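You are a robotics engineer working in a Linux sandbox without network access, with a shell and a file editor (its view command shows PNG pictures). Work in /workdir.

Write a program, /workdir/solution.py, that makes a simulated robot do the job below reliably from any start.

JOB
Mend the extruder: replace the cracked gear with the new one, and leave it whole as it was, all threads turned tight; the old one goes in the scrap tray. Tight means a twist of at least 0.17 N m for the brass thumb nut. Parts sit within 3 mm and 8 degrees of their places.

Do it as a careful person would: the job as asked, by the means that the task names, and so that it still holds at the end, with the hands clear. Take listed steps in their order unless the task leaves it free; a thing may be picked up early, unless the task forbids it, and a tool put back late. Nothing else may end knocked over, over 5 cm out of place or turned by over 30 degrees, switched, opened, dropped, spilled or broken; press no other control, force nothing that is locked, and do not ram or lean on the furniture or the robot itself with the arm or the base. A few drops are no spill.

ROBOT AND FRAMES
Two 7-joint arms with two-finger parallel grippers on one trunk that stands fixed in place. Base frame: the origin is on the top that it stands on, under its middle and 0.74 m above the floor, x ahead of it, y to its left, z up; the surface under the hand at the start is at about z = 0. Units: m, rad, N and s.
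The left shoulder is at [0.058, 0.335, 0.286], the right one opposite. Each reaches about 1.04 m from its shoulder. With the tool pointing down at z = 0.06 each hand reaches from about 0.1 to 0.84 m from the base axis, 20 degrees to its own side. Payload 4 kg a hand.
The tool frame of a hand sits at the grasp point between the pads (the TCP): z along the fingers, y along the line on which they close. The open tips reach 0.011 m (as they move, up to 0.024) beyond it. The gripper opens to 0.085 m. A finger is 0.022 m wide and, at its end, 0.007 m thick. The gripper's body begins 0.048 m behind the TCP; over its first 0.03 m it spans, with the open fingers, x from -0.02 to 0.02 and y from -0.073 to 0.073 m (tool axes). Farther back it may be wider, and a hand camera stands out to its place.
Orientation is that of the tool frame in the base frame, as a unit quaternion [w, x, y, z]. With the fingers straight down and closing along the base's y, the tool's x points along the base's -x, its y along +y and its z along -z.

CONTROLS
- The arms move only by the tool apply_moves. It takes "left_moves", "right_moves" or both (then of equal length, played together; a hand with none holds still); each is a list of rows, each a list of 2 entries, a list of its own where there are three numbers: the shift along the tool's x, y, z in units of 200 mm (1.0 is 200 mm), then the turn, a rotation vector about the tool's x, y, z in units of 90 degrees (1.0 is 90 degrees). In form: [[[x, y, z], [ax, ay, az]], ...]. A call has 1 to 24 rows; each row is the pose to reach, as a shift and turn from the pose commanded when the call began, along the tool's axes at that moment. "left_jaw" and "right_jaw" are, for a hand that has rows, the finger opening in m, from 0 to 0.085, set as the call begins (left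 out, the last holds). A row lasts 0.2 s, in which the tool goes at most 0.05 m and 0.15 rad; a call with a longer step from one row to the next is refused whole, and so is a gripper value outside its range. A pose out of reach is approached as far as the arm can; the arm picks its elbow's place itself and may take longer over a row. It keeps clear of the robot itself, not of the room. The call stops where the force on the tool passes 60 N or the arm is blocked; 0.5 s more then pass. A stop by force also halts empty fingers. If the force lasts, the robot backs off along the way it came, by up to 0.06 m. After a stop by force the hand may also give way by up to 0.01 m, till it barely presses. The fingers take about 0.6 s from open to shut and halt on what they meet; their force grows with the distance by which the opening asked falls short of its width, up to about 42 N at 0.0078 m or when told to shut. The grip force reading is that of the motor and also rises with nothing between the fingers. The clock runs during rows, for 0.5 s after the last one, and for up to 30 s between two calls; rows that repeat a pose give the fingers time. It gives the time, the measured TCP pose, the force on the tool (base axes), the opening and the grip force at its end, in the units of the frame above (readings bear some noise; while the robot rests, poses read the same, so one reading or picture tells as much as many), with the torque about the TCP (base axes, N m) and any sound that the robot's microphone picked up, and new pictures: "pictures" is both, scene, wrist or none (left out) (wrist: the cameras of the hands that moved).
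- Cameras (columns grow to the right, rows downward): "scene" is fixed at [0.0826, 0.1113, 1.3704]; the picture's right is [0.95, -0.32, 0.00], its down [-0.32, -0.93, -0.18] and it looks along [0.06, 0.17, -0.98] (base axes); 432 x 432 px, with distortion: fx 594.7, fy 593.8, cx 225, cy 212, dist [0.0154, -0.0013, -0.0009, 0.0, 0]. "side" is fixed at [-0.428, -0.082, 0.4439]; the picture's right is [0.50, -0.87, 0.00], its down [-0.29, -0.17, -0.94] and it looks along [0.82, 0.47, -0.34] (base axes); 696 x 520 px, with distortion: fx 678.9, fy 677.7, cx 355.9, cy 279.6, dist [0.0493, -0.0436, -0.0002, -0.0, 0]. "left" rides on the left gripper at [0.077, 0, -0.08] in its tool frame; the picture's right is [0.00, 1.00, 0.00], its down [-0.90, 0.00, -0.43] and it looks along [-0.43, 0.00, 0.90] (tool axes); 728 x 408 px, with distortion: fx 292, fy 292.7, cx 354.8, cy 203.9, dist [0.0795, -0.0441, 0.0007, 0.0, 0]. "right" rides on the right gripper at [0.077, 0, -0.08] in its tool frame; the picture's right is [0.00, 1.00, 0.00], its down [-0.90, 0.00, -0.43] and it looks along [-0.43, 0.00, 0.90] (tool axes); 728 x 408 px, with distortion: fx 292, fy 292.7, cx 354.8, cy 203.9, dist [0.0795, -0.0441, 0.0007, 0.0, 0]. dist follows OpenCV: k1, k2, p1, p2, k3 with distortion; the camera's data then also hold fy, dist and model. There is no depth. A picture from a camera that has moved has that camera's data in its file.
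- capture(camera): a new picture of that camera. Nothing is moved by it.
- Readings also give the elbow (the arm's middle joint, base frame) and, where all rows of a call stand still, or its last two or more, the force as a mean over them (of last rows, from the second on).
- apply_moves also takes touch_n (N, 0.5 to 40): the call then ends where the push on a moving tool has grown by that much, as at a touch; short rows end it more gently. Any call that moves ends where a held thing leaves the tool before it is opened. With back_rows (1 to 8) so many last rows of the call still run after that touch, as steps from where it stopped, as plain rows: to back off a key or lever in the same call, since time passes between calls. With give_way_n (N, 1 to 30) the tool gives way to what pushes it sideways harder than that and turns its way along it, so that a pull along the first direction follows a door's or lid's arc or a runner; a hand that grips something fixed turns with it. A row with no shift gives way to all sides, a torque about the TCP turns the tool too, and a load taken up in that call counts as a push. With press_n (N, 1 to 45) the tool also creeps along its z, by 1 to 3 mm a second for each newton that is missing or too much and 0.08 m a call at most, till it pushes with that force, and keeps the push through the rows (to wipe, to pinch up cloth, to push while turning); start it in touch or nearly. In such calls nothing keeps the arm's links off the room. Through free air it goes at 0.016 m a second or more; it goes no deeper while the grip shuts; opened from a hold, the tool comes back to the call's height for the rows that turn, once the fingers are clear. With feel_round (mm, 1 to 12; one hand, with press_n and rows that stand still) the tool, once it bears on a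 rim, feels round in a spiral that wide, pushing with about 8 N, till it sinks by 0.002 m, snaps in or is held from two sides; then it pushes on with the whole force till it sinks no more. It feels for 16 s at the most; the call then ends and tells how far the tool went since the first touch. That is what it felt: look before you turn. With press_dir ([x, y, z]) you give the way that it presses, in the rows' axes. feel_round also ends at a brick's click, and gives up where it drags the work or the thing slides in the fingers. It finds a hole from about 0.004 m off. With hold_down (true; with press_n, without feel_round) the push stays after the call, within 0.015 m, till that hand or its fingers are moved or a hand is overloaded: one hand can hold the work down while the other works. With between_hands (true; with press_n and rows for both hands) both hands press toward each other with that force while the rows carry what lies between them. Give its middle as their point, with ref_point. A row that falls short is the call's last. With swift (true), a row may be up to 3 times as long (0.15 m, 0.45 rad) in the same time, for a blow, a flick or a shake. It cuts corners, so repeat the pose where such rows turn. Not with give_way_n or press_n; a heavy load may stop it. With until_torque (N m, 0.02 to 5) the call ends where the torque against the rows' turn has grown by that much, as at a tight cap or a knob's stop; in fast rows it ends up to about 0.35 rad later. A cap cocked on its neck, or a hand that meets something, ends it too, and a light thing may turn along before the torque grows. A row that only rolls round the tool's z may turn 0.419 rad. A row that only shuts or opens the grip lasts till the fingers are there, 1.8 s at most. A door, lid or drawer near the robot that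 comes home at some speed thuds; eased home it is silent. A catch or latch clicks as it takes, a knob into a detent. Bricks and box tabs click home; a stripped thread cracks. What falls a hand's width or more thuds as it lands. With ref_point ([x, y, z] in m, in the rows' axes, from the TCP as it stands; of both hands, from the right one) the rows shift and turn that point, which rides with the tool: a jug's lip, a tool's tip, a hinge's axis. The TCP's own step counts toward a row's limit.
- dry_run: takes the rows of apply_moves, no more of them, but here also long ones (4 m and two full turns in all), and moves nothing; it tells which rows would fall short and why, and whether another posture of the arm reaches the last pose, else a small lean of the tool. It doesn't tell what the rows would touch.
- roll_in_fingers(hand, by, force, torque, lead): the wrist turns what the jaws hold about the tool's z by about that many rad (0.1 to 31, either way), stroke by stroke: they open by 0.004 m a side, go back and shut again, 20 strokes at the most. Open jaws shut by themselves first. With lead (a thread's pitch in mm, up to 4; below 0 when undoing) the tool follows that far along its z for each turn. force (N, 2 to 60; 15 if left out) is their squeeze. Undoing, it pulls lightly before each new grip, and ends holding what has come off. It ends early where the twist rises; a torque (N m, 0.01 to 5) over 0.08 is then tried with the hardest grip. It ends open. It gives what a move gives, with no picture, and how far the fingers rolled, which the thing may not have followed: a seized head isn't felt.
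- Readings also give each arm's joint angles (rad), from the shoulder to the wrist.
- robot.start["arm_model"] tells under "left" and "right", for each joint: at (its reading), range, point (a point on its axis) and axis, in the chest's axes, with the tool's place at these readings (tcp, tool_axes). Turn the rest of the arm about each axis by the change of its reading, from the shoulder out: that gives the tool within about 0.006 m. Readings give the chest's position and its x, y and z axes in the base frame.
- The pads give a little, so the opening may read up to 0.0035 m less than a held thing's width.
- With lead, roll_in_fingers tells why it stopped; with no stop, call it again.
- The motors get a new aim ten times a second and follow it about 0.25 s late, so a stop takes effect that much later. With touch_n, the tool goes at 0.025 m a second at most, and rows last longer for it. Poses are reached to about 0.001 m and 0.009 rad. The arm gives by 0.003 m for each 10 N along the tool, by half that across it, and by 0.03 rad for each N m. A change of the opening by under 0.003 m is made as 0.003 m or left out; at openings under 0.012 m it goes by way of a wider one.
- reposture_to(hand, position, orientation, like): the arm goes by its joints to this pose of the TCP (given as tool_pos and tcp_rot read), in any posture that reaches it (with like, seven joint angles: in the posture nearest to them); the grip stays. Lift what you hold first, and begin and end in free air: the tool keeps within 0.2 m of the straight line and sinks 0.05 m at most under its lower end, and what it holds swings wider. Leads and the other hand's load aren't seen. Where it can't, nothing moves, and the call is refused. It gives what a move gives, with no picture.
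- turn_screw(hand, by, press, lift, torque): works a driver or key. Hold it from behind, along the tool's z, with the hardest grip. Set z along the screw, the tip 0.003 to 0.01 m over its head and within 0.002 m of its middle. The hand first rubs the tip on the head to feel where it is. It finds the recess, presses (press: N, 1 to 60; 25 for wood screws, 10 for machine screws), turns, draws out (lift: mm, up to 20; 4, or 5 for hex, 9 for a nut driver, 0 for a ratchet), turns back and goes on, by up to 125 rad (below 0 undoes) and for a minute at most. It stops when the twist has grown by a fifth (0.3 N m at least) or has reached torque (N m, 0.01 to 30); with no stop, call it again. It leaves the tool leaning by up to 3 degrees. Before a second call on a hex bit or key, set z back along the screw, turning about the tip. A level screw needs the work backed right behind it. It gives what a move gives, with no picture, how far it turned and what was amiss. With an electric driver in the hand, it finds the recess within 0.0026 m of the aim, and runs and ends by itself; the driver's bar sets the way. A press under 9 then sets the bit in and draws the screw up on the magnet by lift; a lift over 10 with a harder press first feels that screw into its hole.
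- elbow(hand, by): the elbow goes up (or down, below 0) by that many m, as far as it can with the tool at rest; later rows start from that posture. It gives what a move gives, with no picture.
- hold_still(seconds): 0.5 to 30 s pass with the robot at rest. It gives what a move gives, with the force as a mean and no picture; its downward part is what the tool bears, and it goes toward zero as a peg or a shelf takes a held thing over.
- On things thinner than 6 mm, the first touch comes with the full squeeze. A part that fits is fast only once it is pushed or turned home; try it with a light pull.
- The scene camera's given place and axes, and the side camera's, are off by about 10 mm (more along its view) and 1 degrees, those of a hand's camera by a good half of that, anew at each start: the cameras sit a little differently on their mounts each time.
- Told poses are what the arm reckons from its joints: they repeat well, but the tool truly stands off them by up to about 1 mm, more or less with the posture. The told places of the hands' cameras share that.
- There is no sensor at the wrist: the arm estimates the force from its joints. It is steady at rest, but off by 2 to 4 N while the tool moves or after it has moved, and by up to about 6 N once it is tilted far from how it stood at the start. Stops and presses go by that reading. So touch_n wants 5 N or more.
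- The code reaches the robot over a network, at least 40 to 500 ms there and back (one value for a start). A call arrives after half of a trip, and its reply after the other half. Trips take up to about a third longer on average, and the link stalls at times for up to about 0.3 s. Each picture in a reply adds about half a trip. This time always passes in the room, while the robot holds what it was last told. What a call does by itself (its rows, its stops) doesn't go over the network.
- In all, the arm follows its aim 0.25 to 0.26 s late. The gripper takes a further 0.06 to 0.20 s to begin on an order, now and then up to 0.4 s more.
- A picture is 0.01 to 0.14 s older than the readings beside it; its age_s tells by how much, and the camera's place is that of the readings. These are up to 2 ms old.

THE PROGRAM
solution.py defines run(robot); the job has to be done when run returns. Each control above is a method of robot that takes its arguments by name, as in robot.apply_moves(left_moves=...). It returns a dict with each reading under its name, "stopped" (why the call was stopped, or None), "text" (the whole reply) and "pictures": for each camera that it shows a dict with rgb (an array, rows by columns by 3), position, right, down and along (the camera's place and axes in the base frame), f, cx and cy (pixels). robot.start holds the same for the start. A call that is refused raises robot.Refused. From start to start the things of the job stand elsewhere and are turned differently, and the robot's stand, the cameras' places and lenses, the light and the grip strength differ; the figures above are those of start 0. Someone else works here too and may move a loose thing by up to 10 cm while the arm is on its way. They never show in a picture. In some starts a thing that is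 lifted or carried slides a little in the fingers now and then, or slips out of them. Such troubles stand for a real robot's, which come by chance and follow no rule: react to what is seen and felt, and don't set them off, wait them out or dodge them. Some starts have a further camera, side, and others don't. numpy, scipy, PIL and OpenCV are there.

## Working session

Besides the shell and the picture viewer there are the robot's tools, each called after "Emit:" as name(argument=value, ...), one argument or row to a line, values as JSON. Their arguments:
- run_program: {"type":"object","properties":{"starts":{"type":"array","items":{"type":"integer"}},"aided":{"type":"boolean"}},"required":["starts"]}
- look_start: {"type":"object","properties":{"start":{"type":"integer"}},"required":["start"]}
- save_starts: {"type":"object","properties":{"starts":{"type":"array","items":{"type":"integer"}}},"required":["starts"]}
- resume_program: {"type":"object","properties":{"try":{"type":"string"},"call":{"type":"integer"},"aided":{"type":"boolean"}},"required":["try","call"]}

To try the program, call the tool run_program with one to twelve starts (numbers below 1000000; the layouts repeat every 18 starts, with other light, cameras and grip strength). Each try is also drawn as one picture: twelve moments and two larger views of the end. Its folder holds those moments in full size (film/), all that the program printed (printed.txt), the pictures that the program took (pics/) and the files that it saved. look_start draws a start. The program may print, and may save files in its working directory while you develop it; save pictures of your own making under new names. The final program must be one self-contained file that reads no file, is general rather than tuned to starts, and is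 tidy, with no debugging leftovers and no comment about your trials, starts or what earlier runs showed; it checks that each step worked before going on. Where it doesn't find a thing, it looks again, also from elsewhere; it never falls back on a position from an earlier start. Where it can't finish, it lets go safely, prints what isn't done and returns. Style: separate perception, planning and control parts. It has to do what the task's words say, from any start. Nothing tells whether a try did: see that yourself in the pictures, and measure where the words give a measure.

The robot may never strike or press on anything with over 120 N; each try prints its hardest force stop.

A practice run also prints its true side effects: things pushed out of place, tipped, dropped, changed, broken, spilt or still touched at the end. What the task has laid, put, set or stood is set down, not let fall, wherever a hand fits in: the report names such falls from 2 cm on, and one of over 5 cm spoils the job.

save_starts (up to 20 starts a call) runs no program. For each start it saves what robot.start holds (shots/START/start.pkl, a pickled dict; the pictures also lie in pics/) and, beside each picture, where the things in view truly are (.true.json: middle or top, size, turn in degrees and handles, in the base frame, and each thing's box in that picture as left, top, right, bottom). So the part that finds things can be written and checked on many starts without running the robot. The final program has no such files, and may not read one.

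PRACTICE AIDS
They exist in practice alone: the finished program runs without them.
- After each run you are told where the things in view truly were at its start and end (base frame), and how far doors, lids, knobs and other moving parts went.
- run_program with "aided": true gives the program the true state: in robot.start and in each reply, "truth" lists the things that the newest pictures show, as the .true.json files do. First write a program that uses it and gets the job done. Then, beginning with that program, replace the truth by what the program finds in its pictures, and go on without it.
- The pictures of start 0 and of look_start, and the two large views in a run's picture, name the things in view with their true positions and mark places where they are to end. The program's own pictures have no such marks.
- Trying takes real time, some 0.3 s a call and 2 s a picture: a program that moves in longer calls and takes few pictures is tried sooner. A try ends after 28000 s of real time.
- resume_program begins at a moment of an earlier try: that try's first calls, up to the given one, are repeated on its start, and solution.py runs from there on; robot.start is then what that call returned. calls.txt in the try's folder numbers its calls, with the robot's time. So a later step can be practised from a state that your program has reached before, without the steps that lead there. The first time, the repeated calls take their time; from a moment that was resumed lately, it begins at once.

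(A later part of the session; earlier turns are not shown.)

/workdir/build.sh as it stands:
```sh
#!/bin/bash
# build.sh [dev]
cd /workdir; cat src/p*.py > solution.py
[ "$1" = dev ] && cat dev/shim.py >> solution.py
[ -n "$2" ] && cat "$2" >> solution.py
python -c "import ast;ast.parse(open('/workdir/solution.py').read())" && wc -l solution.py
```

```bash
cd /workdir && cat src/p5_arm.py
```

```text
# =============================================================================
# Control: one arm
# =============================================================================

class Blocked(Trouble):
    """A hand did not get where it was sent."""


class Dropped(Trouble):
    """A part has left the fingers, or has toppled between them."""


ROWS_PER_CALL = 14
SHUT = 0.0
WIDE_OPEN = 0.085


class Link:
    """The robot, with its newest readings."""

    def __init__(self, robot):
        self.robot = robot
        self.readings = robot.start

    def act(self, control, **arguments):
        try:
            self.readings = getattr(self.robot, control)(**arguments)
        except self.robot.Refused as refusal:
            raise Blocked(f"{control} was refused: {refusal}") from refusal
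        return self.readings["stopped"]

    def picture(self, camera):
        return self.robot.capture(camera=camera)["pictures"][camera]

    def first_shortfall(self, side, rows):
        """The index of the first row that the arm could not reach, or None."""
        try:
            text = self.robot.dry_run(**{f"{side}_moves": rows})["text"]
        except self.robot.Refused:
            return 0
        found = re.search(r"fall short: rows? (\d+)", text)
        return int(found.group(1)) - 1 if found else None


def rows_from(frame, stances):
    """Stances as the rows of a call that begins at `frame`."""
    rows, before = [], np.zeros(3)
    for stance in stances:
        local = frame.relate(tool_frame(stance))
        vector = turn_vector(local.axes)
        other_way = vector * (1 - FULL_TURN / max(np.linalg.norm(vector), 1e-9))
        before = min((vector, other_way), key=lambda option: np.linalg.norm(option - before))
        rows.append([(local.origin / 0.2).tolist(), (before / (np.pi / 2)).tolist()])
    return rows


class Arm:
    def __init__(self, link, side):
        self.link, self.side = link, side
        self.camera = Camera()
        self.load = self.in_hand = self.held_width = None
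        self.fumbled = False
        foot = link.robot.start["arm_model"][side]["point"][0]
        self.shoulder = np.array(link.readings["chest position"]) + [foot[0], foot[1], 0]
        twist = (1 if side == "right" else -1) * self.read("joint angles")[6]
        self.aim = stance_of(self.frame, bearing(self.frame.origin - self.shoulder) + twist)
        self.rest = raised(self.aim, max(ABOVE_ALL - self.aim[2], 0))

    def read(self, name):
        return np.array(self.link.readings[f"{self.side}_{name}"])

    @property
    def frame(self):
        return Frame(self.read("tool_pos"), Rotation.from_quat(np.roll(self.read("tcp_rot"), -1)).as_matrix())

    @property
    def stance(self):
        return stance_of(self.frame, self.aim[3])

    @property
    def opening(self):
        return float(self.read("opening"))

    def balls(self, opening=None):
        balls = hand_balls(opening or self.opening)
        return np.vstack([balls, part_balls(self.load.part, self.in_hand)]) if self.load else balls

    @property
    def wrist(self):
        return self.frame.outward([0, 0, -HAND_LENGTH])

    @property
    def outward(self):
        return heading(bearing(self.wrist - self.shoulder) + np.sign(self.shoulder[1]) * np.pi / 2)

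    def limbs(self):
        elbow = self.read("elbow")
        return [(self.shoulder + 0.03 * self.outward, elbow, 0.045), (elbow, self.wrist, 0.05),
                (self.wrist, self.frame.origin, 0.08)]

    def holds(self, width):
        return abs(self.opening - width) < 0.0045

    def hold_at(self, lean):
        part = self.load.part
        stance = laying_stance(part, self.in_hand, self.opening, np.zeros(3), 0.0, lean)
        return Hold(self.side, stance, yaw_lead(self.in_hand, lean) if part.long else None)

    def look(self):
        view = View(self.link.picture(self.side), self.camera, self.frame, self.opening)
        if self.camera.wood is None:
            self.camera.learn_colours(view)
        return view

    def move(self, stances, jaw=None, strained=False, **options):
        """Plays stances as one call and returns why it was stopped, if it was.

        `strained` says that a force holds the hand off the pose that it was last sent to."""
        start = self.stance
        options[f"{self.side}_moves"] = rows_from(tool_frame(self.aim) if strained else self.frame, stances)
        if jaw is not None:
            options[f"{self.side}_jaw"] = float(jaw)
        stopped = self.link.act("apply_moves", **options)
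        self.aim = np.array(stances[-1])
        reached = stance_of(self.frame, (start[3] + self.aim[3]) / 2)
        if stopped or not self.is_at(self.aim, 0.008):
            self.aim = reached
        self.mind_load()
        return stopped

    def mind_load(self):
        if self.load and not self.holds(self.held_width):
            self.load.frame, name = self.frame.carry(self.in_hand), self.load.part.name
            self.load, self.fumbled = None, True
            raise Dropped(f"the {name} slipped out of the fingers")

    def tuck_elbow(self):
        """Turning the hand swings the elbow aside, where nothing keeps it off the room; this brings it back up."""
        if abs((self.read("elbow") - self.shoulder) @ self.outward) > 0.07:
            self.link.act("elbow", hand=self.side, by=0.3)
            self.mind_load()

    def is_at(self, stance, within=0.003):
        miss = self.stance - stance
        return np.linalg.norm(miss[:3]) < within and np.linalg.norm(miss[3:]) < 3 * DEGREE

    def go(self, corners, jaw=None, tucked=False):
        """Moves through free air, with the elbow kept up if `tucked`."""
        stances, here = [], self.stance
        for corner in corners:
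            if np.abs(corner - here).max() > 1e-4:
                stances += [*between(here, corner, 0.04, 0.14), corner]
            here = corner
        stances = stances[:-1] or [corners[-1]]
        for part in np.array_split(stances, -(-len(stances) // ROWS_PER_CALL)):
            stopped = self.move(part, jaw)
            if not stopped and not self.is_at(part[-1]):
                stopped = self.inch_along(part)
            if stopped or not self.is_at(part[-1], 0.005):
                raise Blocked(f"the {self.side} hand was held up ({stopped or 'out of reach'})")
            if tucked:
                self.tuck_elbow()

    def inch_along(self, stances):
        """Goes on in short rows from where a call fell short: close to the robot itself, long ones are cut off."""
        reached = np.linalg.norm((stances - self.stance) * [1, 1, 1, 0.3, 0.3], axis=1).argmin()
        for stance in stances[min(reached + 1, len(stances) - 1):]:
            stopped = self.move(between(self.stance, stance, 0.005, 0.04)[:24])
            if stopped or not self.is_at(stance, 0.005):
                return stopped
        return None

    def first_shortfall(self, stances):
        return self.link.first_shortfall(self.side, rows_from(self.frame, stances))

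    def first_miss(self, corners):
        """The first stance on a way that the arm could not reach, or None."""
        for step in 0.04 * 1.3 ** np.arange(12):
            stances = np.vstack([between(a, b, step, 6 * step) for a, b in zip([self.stance, *corners], corners)])
            if len(stances) <= 24:
                break
        short = self.first_shortfall(stances)
        return None if short is None else stances[short]

    def set_jaw(self, jaw, strained=False):
        self.move([self.aim if strained else self.stance], jaw, strained)

    def descend(self, end):
        """Lowers the hand until it touches, and returns how far over `end` it is then."""
        for _ in range(3):
            height = self.stance[2]
            stopped = self.move(between(self.stance, end, 0.005, 0.1)[:24], touch_n=6)
            if not stopped or height - self.stance[2] < 0.002 or self.stance[2] - end[2] < 0.008:
                break
        gap = self.stance[2] - end[2]
        return gap if stopped or gap > 0.004 else 0.0

    def ease_up(self, height):
        """Lifts what the fingers hold by so much, gently; returns False if it holds fast."""
        top = raised(self.stance, height)
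        stopped = self.move(between(self.stance, top, 0.005, 0.1), touch_n=13)
        return not stopped and self.is_at(top, 0.006)

    def press(self, stances, force, **options):
        """Plays stances while the hand pushes straight down."""
        self.move(stances, press_n=force, press_dir=(self.frame.axes.T @ -UP).tolist(), **options)
        self.aim = self.stance

    def close_on(self, low, width, slack=0.002):
        """Comes down and shuts the fingers. Returns whether they hold something so wide; if not, it backs off."""
        if self.descend(low) < slack:
            self.set_jaw(SHUT)
            if self.holds(width):
                return True
            self.set_jaw(width + FINGER_ROOM)
        self.go([raised(low, HOVER)])
        return False

    def take(self, thing, in_hand):
        self.load, self.in_hand, self.held_width = thing, in_hand, self.opening
        thing.in_the_way = False

    def take_measured(self, thing):
        """Measures how an upright part that has just been gripped lies in the hand."""
        hand = self.frame
        centred = thing.frame.shifted(-hand.inward(thing.frame.origin)[1] * hand.axes[:, 1])
        found = fit(self.look(), thing.part, centred, spans=(4, 3, 2, 2))
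        self.take(thing, hand.relate(found.frame if found.score > 0.35 else centred))

    def check_hold(self):
        """Measures anew how the held part lies in the hand; returns whether it is still well held."""
        found = locate_in_hand(self.look(), self.load.part, self.in_hand)
        change = self.in_hand.relate(found.frame)
        if found.score > 0.35:
            self.in_hand = found.frame
        return found.score > 0.35 and np.linalg.norm(change.origin) < 0.003 and change.tilt < 4 * DEGREE

    def release(self):
        thing, self.load = self.load, None
        thing.frame, thing.in_the_way = self.frame.carry(self.in_hand), True
        self.set_jaw(self.held_width + FINGER_ROOM, strained=True)
```

```bash
cd /workdir && cat src/p4_planning.py
```

```text
# =============================================================================
# Planning
#
# A stance is a hand's pose as five numbers: the grasp point's x, y and z, the
# bearing at which the hand's camera stands (yaw), and the lean about the line
# on which the fingers close, positive with the wrist toward the camera.
# =============================================================================

BENCH_MIDDLE = np.array([0.2, 0.15, 0.0])
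BENCH_REACH = 0.7
FINGERS_DOWN = np.diag([1.0, -1.0, -1.0])
UPPER_ARM = 0.421
FOREARM = 0.314
HAND_LENGTH = 0.3095
LEANS = np.array([0, 10, -10, 20, -20, 30, -30]) * DEGREE
STEEP_LEANS = np.arange(-60, 46, 5) * DEGREE
TIPPED = 45 * DEGREE
HOVER = 0.07
LIFT = 0.04
ABOVE_ALL = 0.34
FINGER_ROOM = 0.011
POST = (((0, 0, 0), (0, 0, 0.04), 0.052), ((0.035, 0, 0.095), (-0.07, 0, 0.095), 0.036),
        ((0, 0, 0.1), (-0.165, 0, 0.7), 0.026))


def tool_axes(stances):
    return Rotation.from_euler("ZY", np.reshape(stances, (-1, 5))[:, 3:]).as_matrix() @ FINGERS_DOWN


def tool_frame(stance):
    return Frame(np.array(stance[:3]), tool_axes(stance)[0])


def stance_of(frame, near_yaw):
    yaw = bearing(frame.axes[:, 1]) + np.pi / 2
    return np.r_[frame.origin, near_yaw + wrap(yaw - near_yaw), np.arcsin(-frame.axes[2, 0])]


def raised(stance, by):
    return stance + [0, 0, by, 0, 0]


def finger_drop(opening, lean):
    """How far the fingertips' lower corner is under the grasp point."""
    return fingertip(opening) * np.cos(lean) + 0.011 * abs(np.sin(lean))


def stance_over(point, aside, height, yaw, lean):
    """The stance that is `aside` from a point toward the camera, and `height` over it; point and yaw may be arrays."""
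    point, yaw = np.asarray(point), np.asarray(yaw)
    return np.stack(np.broadcast_arrays(point[..., 0] + aside * np.cos(yaw), point[..., 1] + aside * np.sin(yaw),
                                        point[..., 2] + height, yaw, lean), -1)


def grip_stance(part, base, yaw, lean):
    """The stance that holds an upright part whose underside's middle is at `base`."""
    aside = (fingertip(part.width) - 0.005) * np.sin(lean)
    return stance_over(base, aside, part.tip_height + finger_drop(part.width, lean), yaw, lean)


def pinch_stance(point, width, floor, yaw, lean):
    """The stance whose pads close on a point with their lower end, as far as the floor lets them."""
    corner = 0.008 * np.clip(lean / (40 * DEGREE), -1, 1) * ramp(point[2] - floor, 0.02, 0.008)
    aside = (fingertip(width) - 0.004) * np.sin(lean) - corner * np.cos(lean)
    return stance_over(point, aside, max(floor + 0.002 - point[2], -0.012) + finger_drop(width, lean), yaw, lean)


def level_lean(in_hand):
    """The lean at which a held part is upright."""
    return np.arctan2(-in_hand.axes[0, 2], -in_hand.axes[2, 2])


def placing_stance(in_hand, base, yaw):
    """The stance that holds a part upright at `base`, given how it lies in the hand."""
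    stance = np.array([0, 0, 0, yaw, level_lean(in_hand)])
    stance[:3] = base - tool_axes(stance)[0] @ in_hand.origin
    return stance


def laying_stance(part, in_hand, opening, place, yaw, lean):
    """The stance with a held part's middle over a place, and the part or else the fingers down on it."""
    frame = tool_frame([0, 0, 0, yaw, lean]).carry(in_hand)
    height = max(-part.lowest(frame), finger_drop(opening, lean))
    return np.r_[place - frame.outward(part.middle) * [1, 1, 0] + height * UP, yaw, lean]


def pointing(part, frame):
    """The bearing along which the fingers are to pass a part, or None if any will do."""
    if np.sin(frame.tilt) > (np.sin(TIPPED) if part.long else 0.2):
        return bearing(frame.axes[:, 2])
    return frame.yaw + np.pi / 2 * (frame.tilt > TIPPED) if part.long else None


def yaw_lead(in_hand, lean):
    """The hand's yaw less that of the part that it holds."""
    return -tool_frame([0, 0, 0, 0, lean]).carry(in_hand).yaw


def between(start, end, step, turn_step):
    """Stances from after `start` up to `end`, no farther apart than the steps."""
    change = np.asarray(end) - start
    count = int(np.ceil(max(np.linalg.norm(change[:3]) / step, np.linalg.norm(change[3:]) / turn_step, 1e-9)))
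    return start + np.arange(1, count + 1)[:, None] / count * change


def passes(track, stance):
    miss = track - stance
    return bool(((np.linalg.norm(miss[:, :3], axis=1) < 0.02) & (np.linalg.norm(miss[:, 3:], axis=1) < 0.2)).any())


def likeness(stances, others, scales):
    """For each stance about how many of the others lie within the scales of it."""
    misses = (np.asarray(stances)[..., None, :] - np.reshape(others, (-1, 5))) / scales
    return np.exp(-(misses ** 2).sum(-1)).sum(-1)


def hand_balls(opening):
    """The hand as balls in its own frame: x, y, z, radius."""
    balls = [(0, 0, z, 0.045) for z in np.arange(-0.13, -0.32, -0.036)]
    balls += [(0.081, 0, -0.092, 0.02), (0.052, 0, -0.105, 0.012), (-0.034, 0, -0.093, 0.021), (0, 0, -0.07, 0.024)]
    for side in (-1, 1):
        balls += [(0, side * (opening / 2 + 0.002), fingertip(opening) - 0.01, 0.01),
                  (0, side * (opening / 2 + 0.008), -0.012, 0.014), (0, side * (opening / 2 + 0.016), -0.035, 0.017),
                  (0, side * (0.048 + 0.08 * opening), -0.05 - 0.22 * opening, 0.019),
                  (0.058, side * 0.03, -0.143, 0.022)]
    return np.array(balls)


def finger_balls(opening):
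    """The hand as balls, with the fingers' ends in finer detail."""
    ends = [(x * (0.011 - radius), side * (opening / 2 + radius), fingertip(opening) - back, radius)
            for back, radius in ((0.0035, 0.0035), (0.011, 0.004), (0.02, 0.005))
            for x in (-1, 0, 1) for side in (-1, 1)]
    balls = hand_balls(opening)
    return np.vstack([balls[balls[:, 2] < 0], ends])


def part_balls(part, in_hand):
    """A held part as balls in the hand's frame."""
    length, width, height = part.size
    radius = height / 2
    centres = outline(length / 2 - radius, width / 2 - radius, radius, 4 if part.long else 2, 1)[:, :3]
    return np.c_[in_hand.outward(centres), np.full(len(centres), radius)]


def forearm_direction(spans):
    """From the elbow to the wrist, for wrists at these spans from the shoulder, with the elbow up."""
    reach = np.linalg.norm(spans, axis=1)
    dip = np.arccos(np.clip((reach ** 2 + FOREARM ** 2 - UPPER_ARM ** 2) / (2 * reach * FOREARM), -1, 1))
    slope, way = np.arcsin(spans[:, 2] / reach) - dip, np.arctan2(spans[:, 1], spans[:, 0])
    return np.c_[np.cos(slope) * np.cos(way), np.cos(slope) * np.sin(way), np.sin(slope)]


def wrist_angles(forearm, axes, way, yaw):
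    """How far the hand is bent from the forearm, how much of that is downward, and how far it is twisted.

    A hand that is bent upward may come back with the wrist turned inside out."""
    hinge = np.cross(forearm, axes[:, :, 2])
    bend = np.arccos(np.clip((forearm * axes[:, :, 2]).sum(1), -1, 1))
    droop = np.arcsin(np.clip(hinge[:, 1] * np.cos(way) - hinge[:, 0] * np.sin(way), -1, 1))
    twist = np.arctan2((hinge * axes[:, :, 0]).sum(1), -(hinge * axes[:, :, 1]).sum(1))
    return bend, droop, yaw - way + wrap(twist - yaw + way)


def segment_distance(points, start, end):
    start, along = np.asarray(start, float), np.subtract(end, start)
    share = np.clip((points - start) @ along / (along @ along), 0, 1)
    return np.linalg.norm(points - start - share[..., None] * along, axis=-1)


@dataclass(eq=False)
class Thing:
    """A part and where it is believed to be. It is not `in_the_way` while it is held or lost."""
    part: Part
    frame: Frame
    in_the_way: bool = True

    def distance(self, points):
        local = self.frame.inward(points)
        return np.min([solid.distance(local) for solid in self.part.solids], 0)

    def hull(self):
        return self.frame.outward(np.vstack([solid.corners for solid in self.part.solids]))

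    def footprint(self):
        return self.hull() * [1, 1, 0]

    def box(self, margin):
        length, width, height = self.part.size
        return self.frame.outward(list(itertools.product((-length / 2 - margin, length / 2 + margin),
                                                         (-width / 2 - margin, width / 2 + margin), (0, height))))


class Space:
    """Where there is room: bare places on the table, and air through which it or a known thing has been seen."""
    LOW = np.array([-0.3, -0.6, 0.005])
    SHAPE = (110, 145, 30)
    CELL = 0.01

    def __init__(self):
        self.cells = self.LOW + self.CELL * np.moveaxis(np.indices(self.SHAPE), 0, -1)
        self.air = np.zeros(self.SHAPE, bool)
        self.bare = np.zeros(self.SHAPE[:2], bool)
        self.depth = self.elbow_room = self.inland = None

    def absorb(self, view, things):
        wood = (view.tone("wood", view.colours) > 0.5).astype(np.uint8) * view.clear
        wood = cv2.morphologyEx(wood, cv2.MORPH_OPEN, np.ones((5, 5), np.uint8))
        self.bare |= view.read(wood, view.project(self.cells[:, :, 0] * [1, 1, 0]), cv2.INTER_NEAREST) > 0
        for thing in things:
            if thing.part is not LEAFLET:
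                view.paint(wood, thing.box(0.008), 1)
            elif view.hand is None:
                view.paint(wood, thing.hull(), 1)
        pixels = view.project(self.cells.reshape(-1, self.SHAPE[2], 3))
        self.air |= view.read(wood * view.clear, pixels, cv2.INTER_NEAREST).reshape(self.SHAPE) > 0
        self.depth = None

    def refresh(self, body):
        """Measures the room at each cell. What is unseen counts as an obstacle if it is of some size and stands."""
        if self.depth is None:
            bare = ndimage.binary_opening(self.bare, np.ones((4, 4)))
            air = self.air | bare[:, :, None]
            for start, end, radius in body:
                air |= segment_distance(self.cells, start, end) < radius + 0.03
            blobs, _ = ndimage.label(ndimage.binary_opening(~air, np.ones((3, 3, 3))))
            air = ~np.isin(blobs, np.setdiff1d(blobs[:, :, 0], 0))
            air = np.pad(air, ((0, 0), (0, 0), (0, 8)), constant_values=True)
            self.depth = self.CELL * (ndimage.distance_transform_edt(air) - ndimage.distance_transform_edt(~air))
            self.elbow_room = self.CELL * (ndimage.distance_transform_edt(self.bare) - 0.5)
            self.inland = self.CELL * ndimage.distance_transform_edt(self.table_top(bare))

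    def table_top(self, bare):
        """The hull of those bare patches that reach the middle of the bench."""
        patches, _ = ndimage.label(bare)
        central = np.linalg.norm(self.cells[:, :, 0] - BENCH_MIDDLE, axis=-1) < BENCH_REACH / 2
        cells = np.argwhere(np.isin(patches, patches[central & bare]))[:, ::-1].astype(np.int32)
        top = np.zeros(bare.shape, np.uint8)
        return cv2.fillConvexPoly(top, cv2.convexHull(cells), 1) if len(cells) else top

    def lookup(self, table, points):
        index = np.moveaxis((points - self.LOW) / self.CELL, -1, 0)
        return ndimage.map_coordinates(table, index[:table.ndim], order=1, mode="nearest")


@dataclass
class Grip:
    """How a hand is to hold a part: one lean, and a yaw at each place where it has to be."""
    side: str
    lean: float
    yaws: list
    cost: float


@dataclass
class Hold:
    """How a hand holds a part: by `stance`, if the part stands at the origin and the hand's yaw is 0.

    `lead` is the hand's yaw less the part's, or None if that is free."""
    side: str
    stance: np.ndarray
    lead: float = None

    @staticmethod
    def plain(side, part, lean, lead=None):
        return Hold(side, grip_stance(part, np.zeros(3), 0.0, lean), lead)

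    def at(self, bases, yaws):
        x, y, z, _, lean = self.stance
        sideways = y * np.stack([-np.sin(yaws), np.cos(yaws), 0 * yaws], -1)
        return stance_over(bases + sideways, x, z, yaws, lean)


@dataclass
class Pinch:
    """A way to get at a part that lies anyhow. It is `tight` if a finger may meet something else."""
    side: str
    stance: np.ndarray
    width: float
    cost: float
    tight: bool


@dataclass
class Stroke:
    """The yaws between which a hand can turn a nut."""
    lean: float
    low: float
    high: float
    pace: float


BARRED = 50.0


def waypoints(start, end, shoulder):
    """Two stances, then others over them, on arcs round the shoulder, and strewn round the line between them."""
    heights = {start[2], end[2], max(start[2], end[2]) + 0.03, 0.13, 0.18, 0.26, ABOVE_ALL, 0.39}
    over = [(*foot[:2], z, *angles) for foot in (start, end) for z in heights if z >= foot[2]
            for angles in (start[3:], end[3:])]
    ways = np.linspace(bearing(start[:3] - shoulder), bearing(end[:3] - shoulder), 7)
    arcs = [(*(shoulder + radius * heading(way))[:2], z, yaw, 0)
            for way, yaw in zip(ways, np.linspace(start[3], end[3], 7))
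            for radius in (0.4, 0.5) for z in (0.26, ABOVE_ALL + 0.02)]
    count, draw = 400, np.random.default_rng(0).uniform
    strewn = start + np.clip(draw(-0.2, 1.2, (count, 3)), 0, 1)[:, [0, 0, 0, 1, 2]] * (end - start)
    strewn[:, :2] += draw(-1, 1, (count, 2)) * np.linspace(0.03, 0.33, count)[:, None]
    strewn[:, 2] += draw(0, 1, count) ** 2 * (0.4 - strewn[:, 2])
    return np.vstack([start, end, over, arcs, strewn])


class Roadmap:
    """Straight legs between waypoints, from the first to the second. Legs are examined only as they look promising."""

    def __init__(self, points, toll):
        tolls = toll(points)
        self.points, tolls, self.toll = points[tolls < BARRED], tolls[tolls < BARRED], toll
        change = self.points[:, None] - self.points
        self.lengths = 0.02 + np.linalg.norm(change * [0.8, 0.8, 0.8, 0.08, 0.08], axis=2)
        self.costs = 1.15 * self.lengths + 3 * np.maximum(tolls, tolls[:, None])
        self.examined = np.eye(len(tolls), dtype=bool)
        self.shunned = []

    def shun(self, stance):
        self.shunned.append(stance)
        self.examined = np.isinf(self.costs)

    def examine(self, legs):
        tracks = [between(self.points[a], self.points[b], 0.02, 0.2) for a, b in legs]
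        stances = np.vstack(tracks)
        tolls = self.toll(stances) + likeness(stances, self.shunned, [0.06, 0.06, 0.06, 0.4, 0.4])
        for (a, b), toll in zip(legs, np.split(tolls, np.cumsum([len(track) for track in tracks]))):
            cost = self.lengths[a, b] + 3 * toll.max() + 0.3 * toll.sum() if toll.max() < BARRED else np.inf
            self.costs[a, b], self.examined[a, b] = cost, True

    def best(self, patience=40):
        """The corners of the best way, or None. After so many rounds the best of those examined will do."""
        for rounds in range(3 * patience):
            known, before = dijkstra(np.where(self.examined, self.costs, np.inf), indices=0, return_predecessors=True)
            through = dijkstra(self.costs, indices=0)[:, None] + self.costs + dijkstra(self.costs.T, indices=1)
            through[self.examined] = np.inf
            if through.min() >= known[1] or (rounds > patience and np.isfinite(known[1])):
< truncated lines 343-364 >
    def yaws(self, side, point, step=15 * DEGREE):
        return self.facing(side, point) + np.arange(-np.pi, np.pi + 1e-6, step)

    def strain(self, side, stances, balls, ignore=()):
        """For each stance how near it is to each limit: 0 with room to spare, 1 at the limit.

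        The limits are the robot's own body, reach, the wrist's twist, known things and unseen space."""
        self.space.refresh(self.body)
        shape, stances = np.shape(stances)[:-1], np.reshape(stances, (-1, 5))
        axes = tool_axes(stances)
        wrist = stances[:, :3] - HAND_LENGTH * axes[:, :, 2]
        span = wrist - self.shoulders[side]
        forearm = forearm_direction(span)
        links = [wrist - back * forearm for back in (0.06, 0.13, 0.22, FOREARM)]
        links.append(0.7 * links[-1] + 0.3 * self.shoulders[side])
        hand = stances[:, None, :3] + np.einsum("mij,nj->mni", axes, balls[:, :3])
        points = np.concatenate([hand, np.stack(links, 1)], 1)
        radii = np.r_[balls[:, 3], np.full(len(links), 0.045)]

        def gap(distances):
            return (np.min(distances, 0) - radii).min(1) if len(distances) else np.ones(len(stances))

        others = [limb for other, limbs in self.limbs.items() if other != side for limb in limbs]
        body = gap([segment_distance(points, start, end) - radius for start, end, radius in self.body + others])
        things = gap([thing.distance(points) for thing in self.things if thing.in_the_way and thing not in ignore])
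        unseen = gap([self.space.lookup(self.space.depth, points)])
        reach = np.linalg.norm(span, axis=1)
        way = np.arctan2(span[:, 1], span[:, 0])
        bend, droop, twist = np.array(wrist_angles(forearm, axes, way, stances[:, 3])) / DEGREE
        elbow_ahead = np.hypot(*span[:, :2].T) - FOREARM * np.hypot(*forearm[:, :2].T)
        joints = np.max([(reach - 0.66) / 0.055, (0.32 - reach) / 0.055, (bend - 104) / 10, (25 - droop) / 15,
                         (0.14 - elbow_ahead) / 0.11, (np.abs(way) / DEGREE - 120) / 25], 0)
        terms = [(0.034 - body) / 0.024, joints, (np.abs(twist) - 140) / 40,
                 (0.02 - things) / 0.018, (0.035 - unseen) / 0.025]
        return np.maximum(np.stack(terms, -1), 0).reshape(*shape, -1)

    def cost(self, side, stances, balls, ignore=(), strict=False):
        """The robot's own limits bar a stance; if `strict`, so do the others. Those like a refused one are dear."""
        strain = self.strain(side, stances, balls, ignore)
        barred = (strain[..., :5 if strict else 3] > 1).any(-1)
        refused = likeness(stances, self.refused[side], [0.02, 0.02, 0.1, 0.5, 0.1])
        return (np.minimum(strain, 1) ** 2 + 5 * np.clip(strain - 1, 0, 2)).sum(-1) + 10 * refused + BARRED * barred

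    def visit_cost(self, side, stances, width, ignore, strict=False):
        """What it costs to come down to stances from above, with the fingers open round something so wide."""
        balls = hand_balls(width + FINGER_ROOM)
        return np.max([self.cost(side, raised(stances, lift), balls, ignore, strict) for lift in (0, HOVER)], 0)

    def freedom(self, side, bases):
        """The share of all ways to hold a nut at these places that the robot's own limits allow."""
        stances = np.vstack([grip_stance(NUT, base, self.yaws(side, base), lean) for base in bases for lean in LEANS])
        return (self.cost(side, stances, hand_balls(NUT.width + FINGER_ROOM)) < BARRED).mean()

    def yaws_along(self, side, point, way):
        """The yaws that go along a bearing, one way round or the other; all yaws if it is None."""
        middle = self.facing(side, point)
        return self.yaws(side, point) if way is None else middle + wrap(way + np.array([0, np.pi]) - middle)

    def grips(self, part, places, sides=("left", "right"), leans=LEANS):
        """The grips that serve at all places, best first. A place is a frame and the things to ignore there."""
        grips = []
        for side, lean, flip in itertools.product(sides, leans, (0, 1) if part.long else (0,)):
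            yaws, total = [], 2.5 * abs(lean) + 4 * lean ** 2
            for frame, ignore in places:
                options = self.yaws_along(side, frame.origin, pointing(part, frame))
                options = options[[flip]] if part.long else options
                costs = self.visit_cost(side, grip_stance(part, frame.origin, options, lean), part.width, ignore)
                costs = costs + 0.03 * np.abs(options - (yaws[-1] if yaws else self.facing(side, frame.origin)))
                yaws.append(options[costs.argmin()])
                total += costs.min()
            if total < BARRED:
                grips.append(Grip(side, lean, yaws, total))
        return sorted(grips, key=lambda grip: grip.cost)

    def approaches(self, thing, side, stances, width, failed):
        """Yields as pinches those stances at a thing that the arm can take; they cost more if like a `failed` one."""
        balls = finger_balls(width and width + FINGER_ROOM)
        tight = self.strain(side, stances, balls, [thing])[:, 3] > 1.05
        costs = np.max([self.cost(side, raised(stances, lift), balls, [thing]) for lift in (0, HOVER)], 0)
        for stance, cost, squeezed in zip(stances, costs, tight):
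            again = sum(passes(stance[None], other) for other in failed)
            if cost < BARRED:
                yield Pinch(side, stance, width, cost + stance[4] ** 2 + 2 * again + 4 * squeezed, squeezed)

    def pinches(self, thing, failed, bound_for=None):
        """The ways to take a part that lies anyhow, best first.

        The best can lay it in the thing that it is `bound_for`, or else turn it farthest toward upright."""
        part, frame = thing.part, thing.frame
        points, width = part.flanks if frame.tilt > TIPPED else part.handles
        goal, slack = part.next_rest(frame.tilt)
        floor, found = max(part.lowest(frame), 0), []
        for side, point in itertools.product(self.shoulders, points):
            place = frame.outward(point)
            yaws = self.yaws_along(side, place, pointing(part, frame))
            stances = np.vstack([pinch_stance(place, width, floor, yaws, lean) for lean in STEEP_LEANS])
            for pinch in self.approaches(thing, side, stances, width, failed):
                if bound_for:
                    pinch.cost += min(self.delivery(Hold.plain(side, part, pinch.stance[4]), width, bound_for)[1], 4)
                else:
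                    level = level_lean(tool_frame(pinch.stance).relate(frame))
                    short = abs(level - np.clip(level, STEEP_LEANS[1], STEEP_LEANS[-1])) - goal
                    pinch.cost += 3 * max(short - slack / 2, 0) + 3 * (short > 0.95 * slack)
                    pinch.cost += 20 * np.abs(point[:2]).sum() - 100 * place[2]
                found.append(pinch)
        return sorted(found, key=lambda pinch: pinch.cost)

    def delivery(self, hold, width, tray, yaw_now=None):
        """The best yaw at which a hold lays its part in a tray, and what that costs."""
        floor = tray.frame.origin + TRAY_FLOOR * UP
        yaws = self.yaws(hold.side, floor)
        costs = self.visit_cost(hold.side, hold.at(floor, yaws), width, [tray])
        costs += 0.1 * np.abs(yaws - (yaws.mean() if yaw_now is None else yaw_now))
        return yaws[costs.argmin()], costs.min()

    def drags(self, thing, failed):
        """The ways to set the shut fingers on a part, best first, and the shift that gives it most room."""
        part, frame, footprint = thing.part, thing.frame, thing.footprint()
        height = max(frame.outward(solid.corners)[:, 2].max() for solid in part.solids)
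        top = np.r_[frame.outward(part.solids[0].corners.mean(0))[:2], height]

        def room_along(shift):
            rooms = [self.room(thing, footprint + share * shift) for share in (0.3, 1)]
            return sum(room.min() + room.mean() for room in rooms)

        found = []
        for side in self.shoulders:
            stances = np.vstack([pinch_stance(top, 0, height, self.yaws(side, top), lean) for lean in STEEP_LEANS[::3]])
            found += self.approaches(thing, side, stances, 0, failed)
        return sorted(found, key=lambda pinch: pinch.cost), max(ring(0.04, 0, 16)[:, :3], key=room_along)

    def room(self, thing, points):
        """How far points on the table are from all that is not bare table or this thing."""
        self.space.refresh(self.body)
        others = [other.distance(points) - 0.008 for other in self.things if other.in_the_way and other is not thing]
        return np.min([self.space.lookup(self.space.elbow_room, points), *others], 0)

    def vacant(self, points):
        """Which points lie neither in unseen space nor in the extruder's body."""
        self.space.refresh(self.body)
        gaps = [EXTRUDER_BODY.distance(thing.frame.inward(points)) for thing in self.things if thing.part is EXTRUDER]
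        return np.min([self.space.lookup(self.space.depth, points), *gaps], 0) > 0

    def strokes(self, side, base, ignore):
        """The ways to turn a nut whose underside is at `base`, fastest first."""
        balls, strokes = hand_balls(NUT.width + FINGER_ROOM), []
        for lean in np.arange(-30, 31, 5) * DEGREE:
            yaws = self.yaws(side, base, 4 * DEGREE)
            stances = grip_stance(NUT, base, yaws, lean)
            strain = np.max([self.strain(side, raised(stances, lift), balls, ignore) for lift in (0, 0.03)], 0)
            for limits, doubt in ((5, 1), (3, 10)):
                runs, count = ndimage.label((strain[:, :limits] <= 1).all(1))
                for run in range(1, count + 1):
                    inside = np.flatnonzero(runs == run)
                    while len(inside) > (36 if abs(lean) > DEGREE else 50):
                        inside = inside[1:] if strain[inside[0]].sum() > strain[inside[-1]].sum() else inside[:-1]
                    width = yaws[inside[-1]] - yaws[inside[0]]
                    if width > 35 * DEGREE:
                        pace = (2.5 / width + (2.9 if abs(lean) > DEGREE else 1.0)) * (1 + abs(lean)) * doubt
                        strokes.append(Stroke(lean, yaws[inside[0]], yaws[inside[-1]], pace))
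        return sorted(strokes, key=lambda stroke: stroke.pace)

    def parking(self, thing, holds, near, yaw_now, shun=()):
        """The best place on the table for a thing that all the holds reach, and the first hold's yaw there; or None."""
        part = thing.part
        length, width, _ = part.size
        steps = np.arange(-0.44, 0.45, 0.02)
        bases = lattice(near[0] + steps, near[1] + steps, 0).reshape(-1, 3)
        for place in shun:
            bases = bases[np.linalg.norm(bases - place * [1, 1, 0], axis=1) > 0.05]
        self.space.refresh(self.body)
        remoteness = (4 * np.linalg.norm(bases - near * [1, 1, 0], axis=1)
                      + 0.6 * ramp(self.space.lookup(self.space.depth, bases), 0.16, 0.05))
        best, least = None, BARRED
        turns = [0.0] if holds[0].lead is None else np.arange(0, FULL_TURN, 15 * DEGREE)
        for yaw in turns:
            cores = bases[:, None] + np.linspace(-1, 1, 3)[:, None] * (length - width) / 2 * heading(yaw)
            room = self.room(thing, cores).min(1) - width / 2
            costs = remoteness + 2.5 * ramp(room, 0.06, 0.012) ** 3
            chosen = np.flatnonzero(room > 0.012)
            chosen = chosen[np.argsort(costs[chosen])[:400 // len(turns) + 150]]
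            if not len(chosen):
                continue
            places, costs, first = bases[chosen], costs[chosen], None
            for hold in holds:
                middle = np.array([[self.facing(hold.side, place)] for place in places])
                twists = np.arange(-165, 166, 15) * DEGREE if hold.lead is None else wrap(yaw + hold.lead - middle)
                yaws = middle + twists
                visits = self.visit_cost(hold.side, hold.at(places[:, None], yaws), width, [thing], True)
                if first is None:
                    visits = visits + 0.12 * np.abs(yaws - yaw_now)
                    first = yaws[np.arange(len(yaws)), visits.argmin(1)]
                costs = costs + visits.min(1)
            if costs.min() < least:
                best, least = (Frame.upright(places[costs.argmin()], yaw), first[costs.argmin()]), costs.min()
        return best

    def vantages(self, side, target, height, balls, ahead=0.015, leans=LEANS):
        """Stances about `height` over a target that lies `ahead` on the camera's side, and their costs, best first."""
        options = itertools.product(leans, (-0.02, 0, 0.04), (-0.05, 0, 0.05), self.yaws(side, target),
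                                    (height, height + 0.06, max(height, ABOVE_ALL - target[2])))
        lean, more, aside, yaw, over = np.array(list(options)).T
        behind = ahead + more - over * np.tan(lean)
        stances = np.c_[target[0] - behind * np.cos(yaw) - aside * np.sin(yaw),
                        target[1] - behind * np.sin(yaw) + aside * np.cos(yaw), target[2] + over, yaw, lean]
        costs = (self.cost(side, stances, balls, strict=True) + 6 * (np.abs(more) + np.abs(aside)) + 2 * np.abs(lean)
                 + 2 * (over > height) + 15 * (over - height))
        order = [k for k in np.argsort(costs) if costs[k] < BARRED]
        return stances[order], costs[order]

    def outposts(self, near):
        """Places spread over the table from which to look round, the nearest first."""
        self.space.refresh(self.body)
        places, chosen = self.space.cells[:, :, 0][self.space.inland > 0.08] * [1, 1, 0], [near]
        for _ in range(10):
            places = places[np.linalg.norm(places - chosen[-1], axis=1) > 0.2]
            chosen += list(places[np.argsort(np.linalg.norm(places - near, axis=1))[:1]])
        return chosen[1:]

    def roadmap(self, side, start, end, balls, laden):
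        """The ways from one stance to another. They may be as strained as their ends are only close to these.

        A load is best carried low and over the table."""
        ends = np.array([start, end])
        at_ends = self.strain(side, ends, balls)

        def toll(stances):
            strain = self.strain(side, stances, balls)
            gaps = np.linalg.norm(stances[:, None, :3] - ends[:, :3], axis=2)
            granted = (at_ends + 0.02 - 6 * np.maximum(gaps - 0.03, 0)[:, :, None]).max(1)
            collides = (strain > np.maximum(granted + 0.25, 1))[:, 3:].any(1)
            excess = np.maximum(strain - np.maximum(granted, 0.4), 0) @ [1, 1, 1, 3, 2]
            inland = self.space.lookup(self.space.inland, stances[:, :3])
            hazard = 0.6 * np.maximum(stances[:, 2] - 0.13, 0) + 0.15 * ramp(inland, 0.06, 0)
            return excess + BARRED * collides + laden * hazard

        return Roadmap(waypoints(start, end, self.shoulders[side]), toll)
```

```bash
cd /workdir && sed -n 340,368p src/p4_planning.py; sed -n 1,330p src/p6_bench.py
```

```text
            through = dijkstra(self.costs, indices=0)[:, None] + self.costs + dijkstra(self.costs.T, indices=1)
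            through[self.examined] = np.inf
            if through.min() >= known[1] or (rounds > patience and np.isfinite(known[1])):
                break
            self.examine(np.column_stack(np.unravel_index(np.argpartition(through.ravel(), 150)[:150], through.shape)))
        if np.isinf(known[1]):
            return None
        way = [1]
        while before[way[0]]:
            way.insert(0, before[way[0]])
        return list(self.points[way])


class Planner:
    def __init__(self, shoulders):
        self.shoulders = shoulders
        self.space = Space()
        self.things = []
        self.limbs = {side: [] for side in shoulders}
        self.refused = {side: [] for side in shoulders}
        self.body = list(POST) + [(top * [1, 1, 0], top + 0.02 * UP, 0.047) for top in shoulders.values()]

    def facing(self, side, point):
        return bearing(np.asarray(point)[:3] - self.shoulders[side])

    def yaws(self, side, point, step=15 * DEGREE):
        return self.facing(side, point) + np.arange(-np.pi, np.pi + 1e-6, step)

    def strain(self, side, stances, balls, ignore=()):
# =============================================================================
# Control: handling parts
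# =============================================================================

SHOVE = 0.13
"""How far from its last known place a loose thing is looked for."""


class Workbench:
    """Finds, fetches and puts down parts with either arm."""

    def __init__(self, robot):
        self.link = Link(robot)
        self.arms = {side: Arm(self.link, side) for side in ("left", "right")}
        self.planner = Planner({side: arm.shoulder for side, arm in self.arms.items()})
        self.overhead = Camera()
        self.surveyed = []
        self.extruder = self.tray = None

    # ---- looking ----

    def add(self, part, frame):
        self.planner.things.append(Thing(part, frame))
        return self.planner.things[-1]

    def standing(self):
        return [thing for thing in self.planner.things if thing.in_the_way]

    def overview(self):
        view = View(self.link.picture("scene"), self.overhead)
        if self.overhead.wood is None:
            self.overhead.learn_colours(view)
        return view

    def remap(self):
        self.planner.space = Space()
        for view in self.surveyed:
            self.planner.space.absorb(view, self.standing())

    def elsewhere(self, part, thing=None):
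        """Places that hold something other than this part."""
        places = [(np.array(start) * [1, 1, 0], radius + 0.02) for start, _, radius in self.planner.body]
        return places + [(other.frame.origin, 0.8 * min(other.part.size[:2]) / 2) for other in self.standing()
                         if other is not thing and other.part is part]

    def recall(self, part, more=()):
        """A part's pose in that one of the surveyed views, and of some more, that shows it best; or None."""
        avoid = self.elsewhere(part)
        found = best_of(search(view, part, BENCH_MIDDLE, BENCH_REACH, avoid=avoid) for view in [*self.surveyed, *more])
        return found.frame if found.score > part.doubt else None

    def spot(self, view, thing, reaches=(0.035, SHOVE)):
        """Looks for a thing on the table about its last known place."""
        avoid = self.elsewhere(thing.part, thing)
        for reach in reaches:
            found = locate(view, thing.part, thing.frame.origin * [1, 1, 0], reach, avoid=avoid)
            if found:
                return found
        return None

    def look_at(self, arm, target, height, ahead=0.015):
        leans = LEANS if arm.load is None else [arm.stance[4]]
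        stances, costs = self.ready(arm).vantages(arm.side, target, height, arm.balls(), ahead, leans)
        self.travel_to_any(arm, stances[np.argsort(costs + 0.1 * np.abs(stances[:, 3] - arm.stance[3]))])
        return arm.look()

    def nearest_arm(self, point, bonus=1):
        """The arm that can best hover over a point, with a bonus for a calibrated camera."""
        def cost(arm):
            costs = self.planner.vantages(arm.side, point, 0.15, hand_balls(WIDE_OPEN))[1]
            return (costs[0] if len(costs) else BARRED) - arm.camera.calibrated * bonus
        self.unhindered()
        return min(self.arms.values(), key=cost)

    def sighted_arm(self, point):
        """An arm with a calibrated camera that can hover over a point."""
        arm = self.nearest_arm(point, 2)
        for thing in self.standing():
            if not arm.camera.calibrated and thing.part in (NEW_GEAR, BRIDGE) and thing.frame.origin[2] < 0.01:
                with suppress(Blocked):
                    view = self.look_at(arm, thing.frame.origin, 0.13)
                    found = self.spot(view, thing)
                    if found:
                        self.calibrate_on(arm, thing, view, found)
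        return self.nearest_arm(point, 2 * BARRED)

    def circle(self, arm, plan):
        """Yields views from several sides.

        Each entry of the plan is a target, a height over it, and how far round the hand is to be, from 0 to 1."""
        sense = None
        for target, height, share in plan:
            stances, costs = self.ready(arm).vantages(arm.side, target, height, arm.balls())
            if not len(costs):
                continue
            fair = costs < costs[0] + 1
            low, high = stances[fair, 3].min(), stances[fair, 3].max()
            middle, half = (low + high) / 2, min(high - low, 190 * DEGREE) / 2
            sense = sense or (1 if arm.stance[3] > middle else -1)
            wanted = middle + sense * half * (1 - 2 * share)
            try:
                self.travel_to_any(arm, stances[np.argsort(costs + np.abs(stances[:, 3] - wanted))])
            except Blocked:
                continue
            yield arm.look()

    def without_twins(self, view, thing):
        """A copy of a view that hides what could be taken for a thing: others like it, and the leaflet's pictures."""
        view = copy.copy(view)
        view.clear = view.clear.copy()
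        twin = EXTRUDER if thing.part is TRAY else thing.part
        for other in self.standing():
            if other is not thing and other.part.solids in (twin.solids, LEAFLET.solids):
                view.paint(view.clear, other.hull(), 0)
        return view

    def lookouts(self, thing):
        """Yields views in which to look for a lost thing, each with the middle and the reach of what it shows.

        They are from over its last place, then from above the whole bench, then from round about."""
        last = thing.frame.origin * [1, 1, 0]
        for view in self.circle(self.nearest_arm(last), [(last, 0.2, 0), (last, 0.2, 1)]):
            yield self.without_twins(view, thing), last, 0.25
        for arm in self.arms.values():
            self.retire(arm)
        yield self.without_twins(self.overview(), thing), BENCH_MIDDLE, BENCH_REACH
        for place in self.planner.outposts(last):
            for view in self.circle(self.nearest_arm(place), [(place, 0.2, 0.5)]):
                yield self.without_twins(view, thing), place, 0.25

    def hunt(self, thing):
        """Looks for a thing that stands on the table but not where it was; returns whether it has been found."""
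        part, avoid = thing.part, self.elsewhere(thing.part, thing)
        for view, centre, reach in self.lookouts(thing):
            lead = search(view, part, centre, reach, avoid=avoid)
            if lead.score < 0.85 * part.doubt:
                continue
            place = lead.frame.origin
            for closer in self.circle(self.nearest_arm(place), [(place, 0.2, 0.5)]):
                found = locate(closer, part, place, 0.06, avoid=avoid)
                if found:
                    thing.frame = found.frame.grounded()
                    return True
        return False

    def leads(self, view, part, centre, reach, avoid):
        """Yields where a view may show a fallen part, each as a score and places along one line of sight."""
        regions = [(1.0, centre, reach, True), (0.7, self.extruder.frame.origin + PLATE_TOP * UP, 0.11, False)]
        for weight, *region in regions + [(0.7, self.tray.frame.origin, 0.07, False)] * (part is OLD_GEAR):
            found = glimpse(view, part, *region, avoid)
            eye, point = view.eye.origin, found.frame.outward(part.middle)
            places = [eye + (point - eye) * (eye[2] - z) / (eye[2] - point[2]) for z in (0.015, 0.045, 0.075, 0.1)]
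            perched = [place for place in places[1:] if self.extruder.distance(place) < 0.05]
            yield weight * found.score, places[:1] + perched

    def track_down(self, thing, seat):
        """The pose of a part that has fallen, however it lies; that may be on `seat`, if one is given."""
        def odds(points):
            nearness = ramp(np.linalg.norm(points - thing.frame.origin, axis=-1), 1.2, 0.2)
            return (0.4 + 0.6 * self.planner.vacant(points)) * nearness

        part, leads, followed, doubtful = thing.part, [], [], [Sighting(thing.frame, 0.0)]
        for count, (lookout, centre, reach) in enumerate(self.lookouts(thing)):
            leads += self.leads(lookout, part, centre, reach, followed)
            score, places = max(leads, key=lambda lead: lead[0] * odds(np.array(lead[1])).max())
            if score < (0.15 if count else 0.5):
                continue
            target = np.mean(places, 0)
            leads = [lead for lead in leads if level_distance(np.mean(lead[1], 0), target) > 0.012]
            plan = [(target, max(0.13 - target[2], 0.1), share) for share in (0, 0.5, 1)]
            views = list(self.circle(self.sighted_arm(target), plan))
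            if seat and sum(sits_at(view, part, seat) for view in views) > 1:
                return seat
            if len(views) > 1:
                doubtful.append(find_posture([self.without_twins(view, thing) for view in views], part, places, odds))
                if doubtful[-1].score > part.sure:
                    break
            followed.append((target, part.radius))
        if best_of(doubtful).score < 0.4 * part.sure:
            raise Trouble(f"the {part.name} is nowhere to be seen")
        return best_of(doubtful).frame

    def calibrate_on(self, arm, thing, view, sighting):
        """Views a thing from several more sides, to learn where it is and how the hand's camera sits.

        Returns the views if that has worked."""
        calibration = Calibration(arm.camera, thing.part)
        calibration.add(view, sighting)
        thing.frame = calibration.frame
        plan = ((0, 0.13, 0), (0.05, 0.06, 0), (-0.05, 0.06, 0), (0, 0.08, 0.5), (-0.05, 0.06, 1), (0.05, 0.06, 1))
        for view in self.circle(arm, [(thing.frame.outward([x, 0, thing.part.size[2]]), *rest) for x, *rest in plan]):
            calibration.add(view, self.spot(view, thing, (0.035,)))
            thing.frame = calibration.frame
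        if not calibration.finish():
            return []
        thing.frame = calibration.frame
        return calibration.views

    # ---- moving ----

    def ready(self, arm):
        """Gets the other arm out of this one's way, and returns the planner, up to date."""
        for other in self.arms.values():
            if other is not arm:
                self.retire(other)
        self.planner.limbs = {side: each.limbs() for side, each in self.arms.items()}
        return self.planner

    def unhindered(self):
        """The planner, for steps before which the other arm will be out of the way."""
        self.planner.limbs = {side: [] for side in self.arms}
        return self.planner

    def retire(self, arm):
        if np.linalg.norm(arm.stance[:3] - arm.rest[:3]) > 0.01:
            self.planner.limbs = {side: each.limbs() for side, each in self.arms.items()}
            rest = arm.rest.copy()
            rest[3] += np.clip(arm.stance[3] - rest[3], -np.pi, 0)
            self.take_route(arm, rest)

    def take_route(self, arm, end, jaw=None, then=()):
        arm.tuck_elbow()
        roadmap = self.planner.roadmap(arm.side, arm.stance, end, arm.balls(max(jaw or 0, arm.opening)), bool(arm.load))
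        for route in itertools.islice(iter(roadmap.best, None), 9):
            miss = arm.first_miss([*route, *then])
            if miss is None:
                return arm.go(route, jaw, tucked=True)
            if any(passes(between(end, stance, 0.01, 0.1), miss) for stance in then):
                self.planner.refused[arm.side].append(miss)
                break
            roadmap.shun(miss)
        raise Blocked(f"the {arm.side} hand has no way there")

    def travel(self, arm, end, jaw=None, then=()):
        """Takes a hand to a stance, if it can go on from there through the stances in `then`."""
        self.ready(arm)
        self.take_route(arm, end, jaw, then)

    def travel_to_any(self, arm, ends):
        for end in [*ends[:1], *ends[2:30:9]]:
            try:
                return self.travel(arm, end)
            except Blocked:
                continue
        raise Blocked(f"the {arm.side} hand has no way there")

    # ---- taking and putting ----

    def ranked(self, options):
        """Grips or pinches, best first, with a preference for an arm whose camera is calibrated."""
        return sorted(options, key=lambda option: option.cost + (not self.arms[option.side].camera.calibrated))

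    def grips(self, part, places, **choices):
        return self.ranked(self.unhindered().grips(part, places, **choices))

    def hover(self, thing, grips):
        """Brings a hand over a thing with the first of the grips that it can reach."""
        for grip in grips[:4]:
            arm = self.arms[grip.side]
            low = grip_stance(thing.part, thing.frame.origin, grip.yaws[0], grip.lean)
            try:
                self.travel(arm, raised(low, HOVER), thing.part.width + FINGER_ROOM, then=[low])
            except Blocked:
                continue
            return arm, grip
        raise Blocked(f"no hand reaches the {thing.part.name}")

    def grasp(self, arm, thing, grip):
        """Comes down on an upright thing and shuts the fingers; returns whether they hold it."""
        part, yaw = thing.part, grip.yaws[0]
        if part.long:
            yaw += wrap(thing.frame.yaw - yaw, np.pi)
        low = grip_stance(part, thing.frame.origin, yaw, grip.lean)
        arm.go([raised(low, part.size[2] - part.tip_height + 0.015)])
        if not arm.close_on(low, part.width):
            return False
        arm.take_measured(thing)
        return True

    def fetch(self, thing, choose):
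        """Lifts a loose thing off the table with the best of the grips that `choose` gives for where it lies."""
        misses = 0
        for _ in range(12):
            grips = choose()
            if not grips:
                return None, None
            arm, grip = self.hover(thing, grips)
            view = arm.look()
            found = self.spot(view, thing)
            if found:
                before, thing.frame = thing.frame, found.frame.grounded()
                turned = thing.part.long and abs(wrap(thing.frame.yaw - before.yaw)) > 8 * DEGREE
                if not arm.camera.calibrated:
                    self.calibrate_on(arm, thing, view, found)
                    continue
                if turned or level_distance(before.origin, thing.frame.origin) > 0.012:
                    continue
                if self.grasp(arm, thing, grip):
                    arm.go([raised(arm.stance, LIFT)])
                    return arm, grip
            misses += 1
            if misses > 1 or not (found or self.hunt(thing)):
                self.recover(thing)
        raise Trouble(f"the {thing.part.name} could not be picked up")

    def set_down(self, arm, place, yaw, lean):
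        """Lowers the held part onto a place and lets go; returns False if it finds no footing there."""
        thing = arm.load
        low = laying_stance(thing.part, arm.in_hand, arm.opening, place, yaw, lean)
        back = np.r_[-0.05 * thing.part.long * tool_frame(low).axes[:, 2], 0, 0]
        self.travel(arm, raised(low, LIFT), then=[low, low + back, raised(low + back, HOVER - back[2])])
        if not 0 < arm.descend(raised(low, -0.008)) < 0.024:
            arm.go([raised(low, LIFT)])
            return False
        arm.release()
        thing.frame = thing.frame.shifted((place[2] - thing.part.lowest(thing.frame)) * UP)
        if back.any():
            arm.move(between(arm.stance, arm.stance + back, 0.005, 1))
        arm.go([raised(arm.stance, low[2] + HOVER - arm.stance[2])])
        return True

    def lay_aside(self, arm, holds, near=None, shun=()):
        """Puts the held part on a bare place that suits this hold and the next; returns whether there was one."""
        thing, tried = arm.load, list(shun)
        near = self.extruder.frame.origin if near is None else near
        while arm.load and len(tried) < len(shun) + 5:
            found = self.unhindered().parking(thing, holds, near, arm.stance[3], tried)
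            if found is None:
                break
            frame, yaw = found
```

```bash
cd /workdir && ./build.sh dev
```

```text
2819 solution.py
```

Emit:
run_program(
  starts=[1021],
  aided=true,
)

```text
start 1021: the program ran to its end; ended at 805 s after 413 calls; force stops 0; side effects: none; picture: runs/047_start1021/film.png
truly, at the start (base frame, m): gear middle [0.278, 0.334, 0.013], turned 109.0 degrees; idler bridge middle [0.067, 0.166, 0.055], turned -133.0 degrees; brass thumb nut middle [0.105, 0.207, 0.078], turned -133.0 degrees; brass thumb nut middle [0.029, 0.125, 0.078], turned -133.0 degrees; cracked gear middle [0.062, 0.16, 0.052], turned -133.0 degrees; tray top [0.241, 0.474, 0.004], turned -36.0 degrees; leaflet middle [0.353, 0.138, 0.133], turned -132.0 degrees; scrap tray middle [0.241, 0.474, 0.015], turned -36.0 degrees
truly, at the end (base frame, m): gear middle [0.062, 0.161, 0.052], turned 102.0 degrees; idler bridge middle [0.067, 0.166, 0.055], turned -133.0 degrees; brass thumb nut middle [0.105, 0.207, 0.078], turned -116.0 degrees; brass thumb nut middle [0.029, 0.125, 0.078], turned -61.0 degrees; cracked gear middle [0.24, 0.475, 0.017], turned 153.0 degrees; tray top [0.241, 0.474, 0.004], turned -36.0 degrees; leaflet middle [0.353, 0.138, 0.133], turned -132.0 degrees
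(413) real 1577 s, cpu 24 s, calls 413, pictures 58 [0.071, 0.085, 0.085]
```

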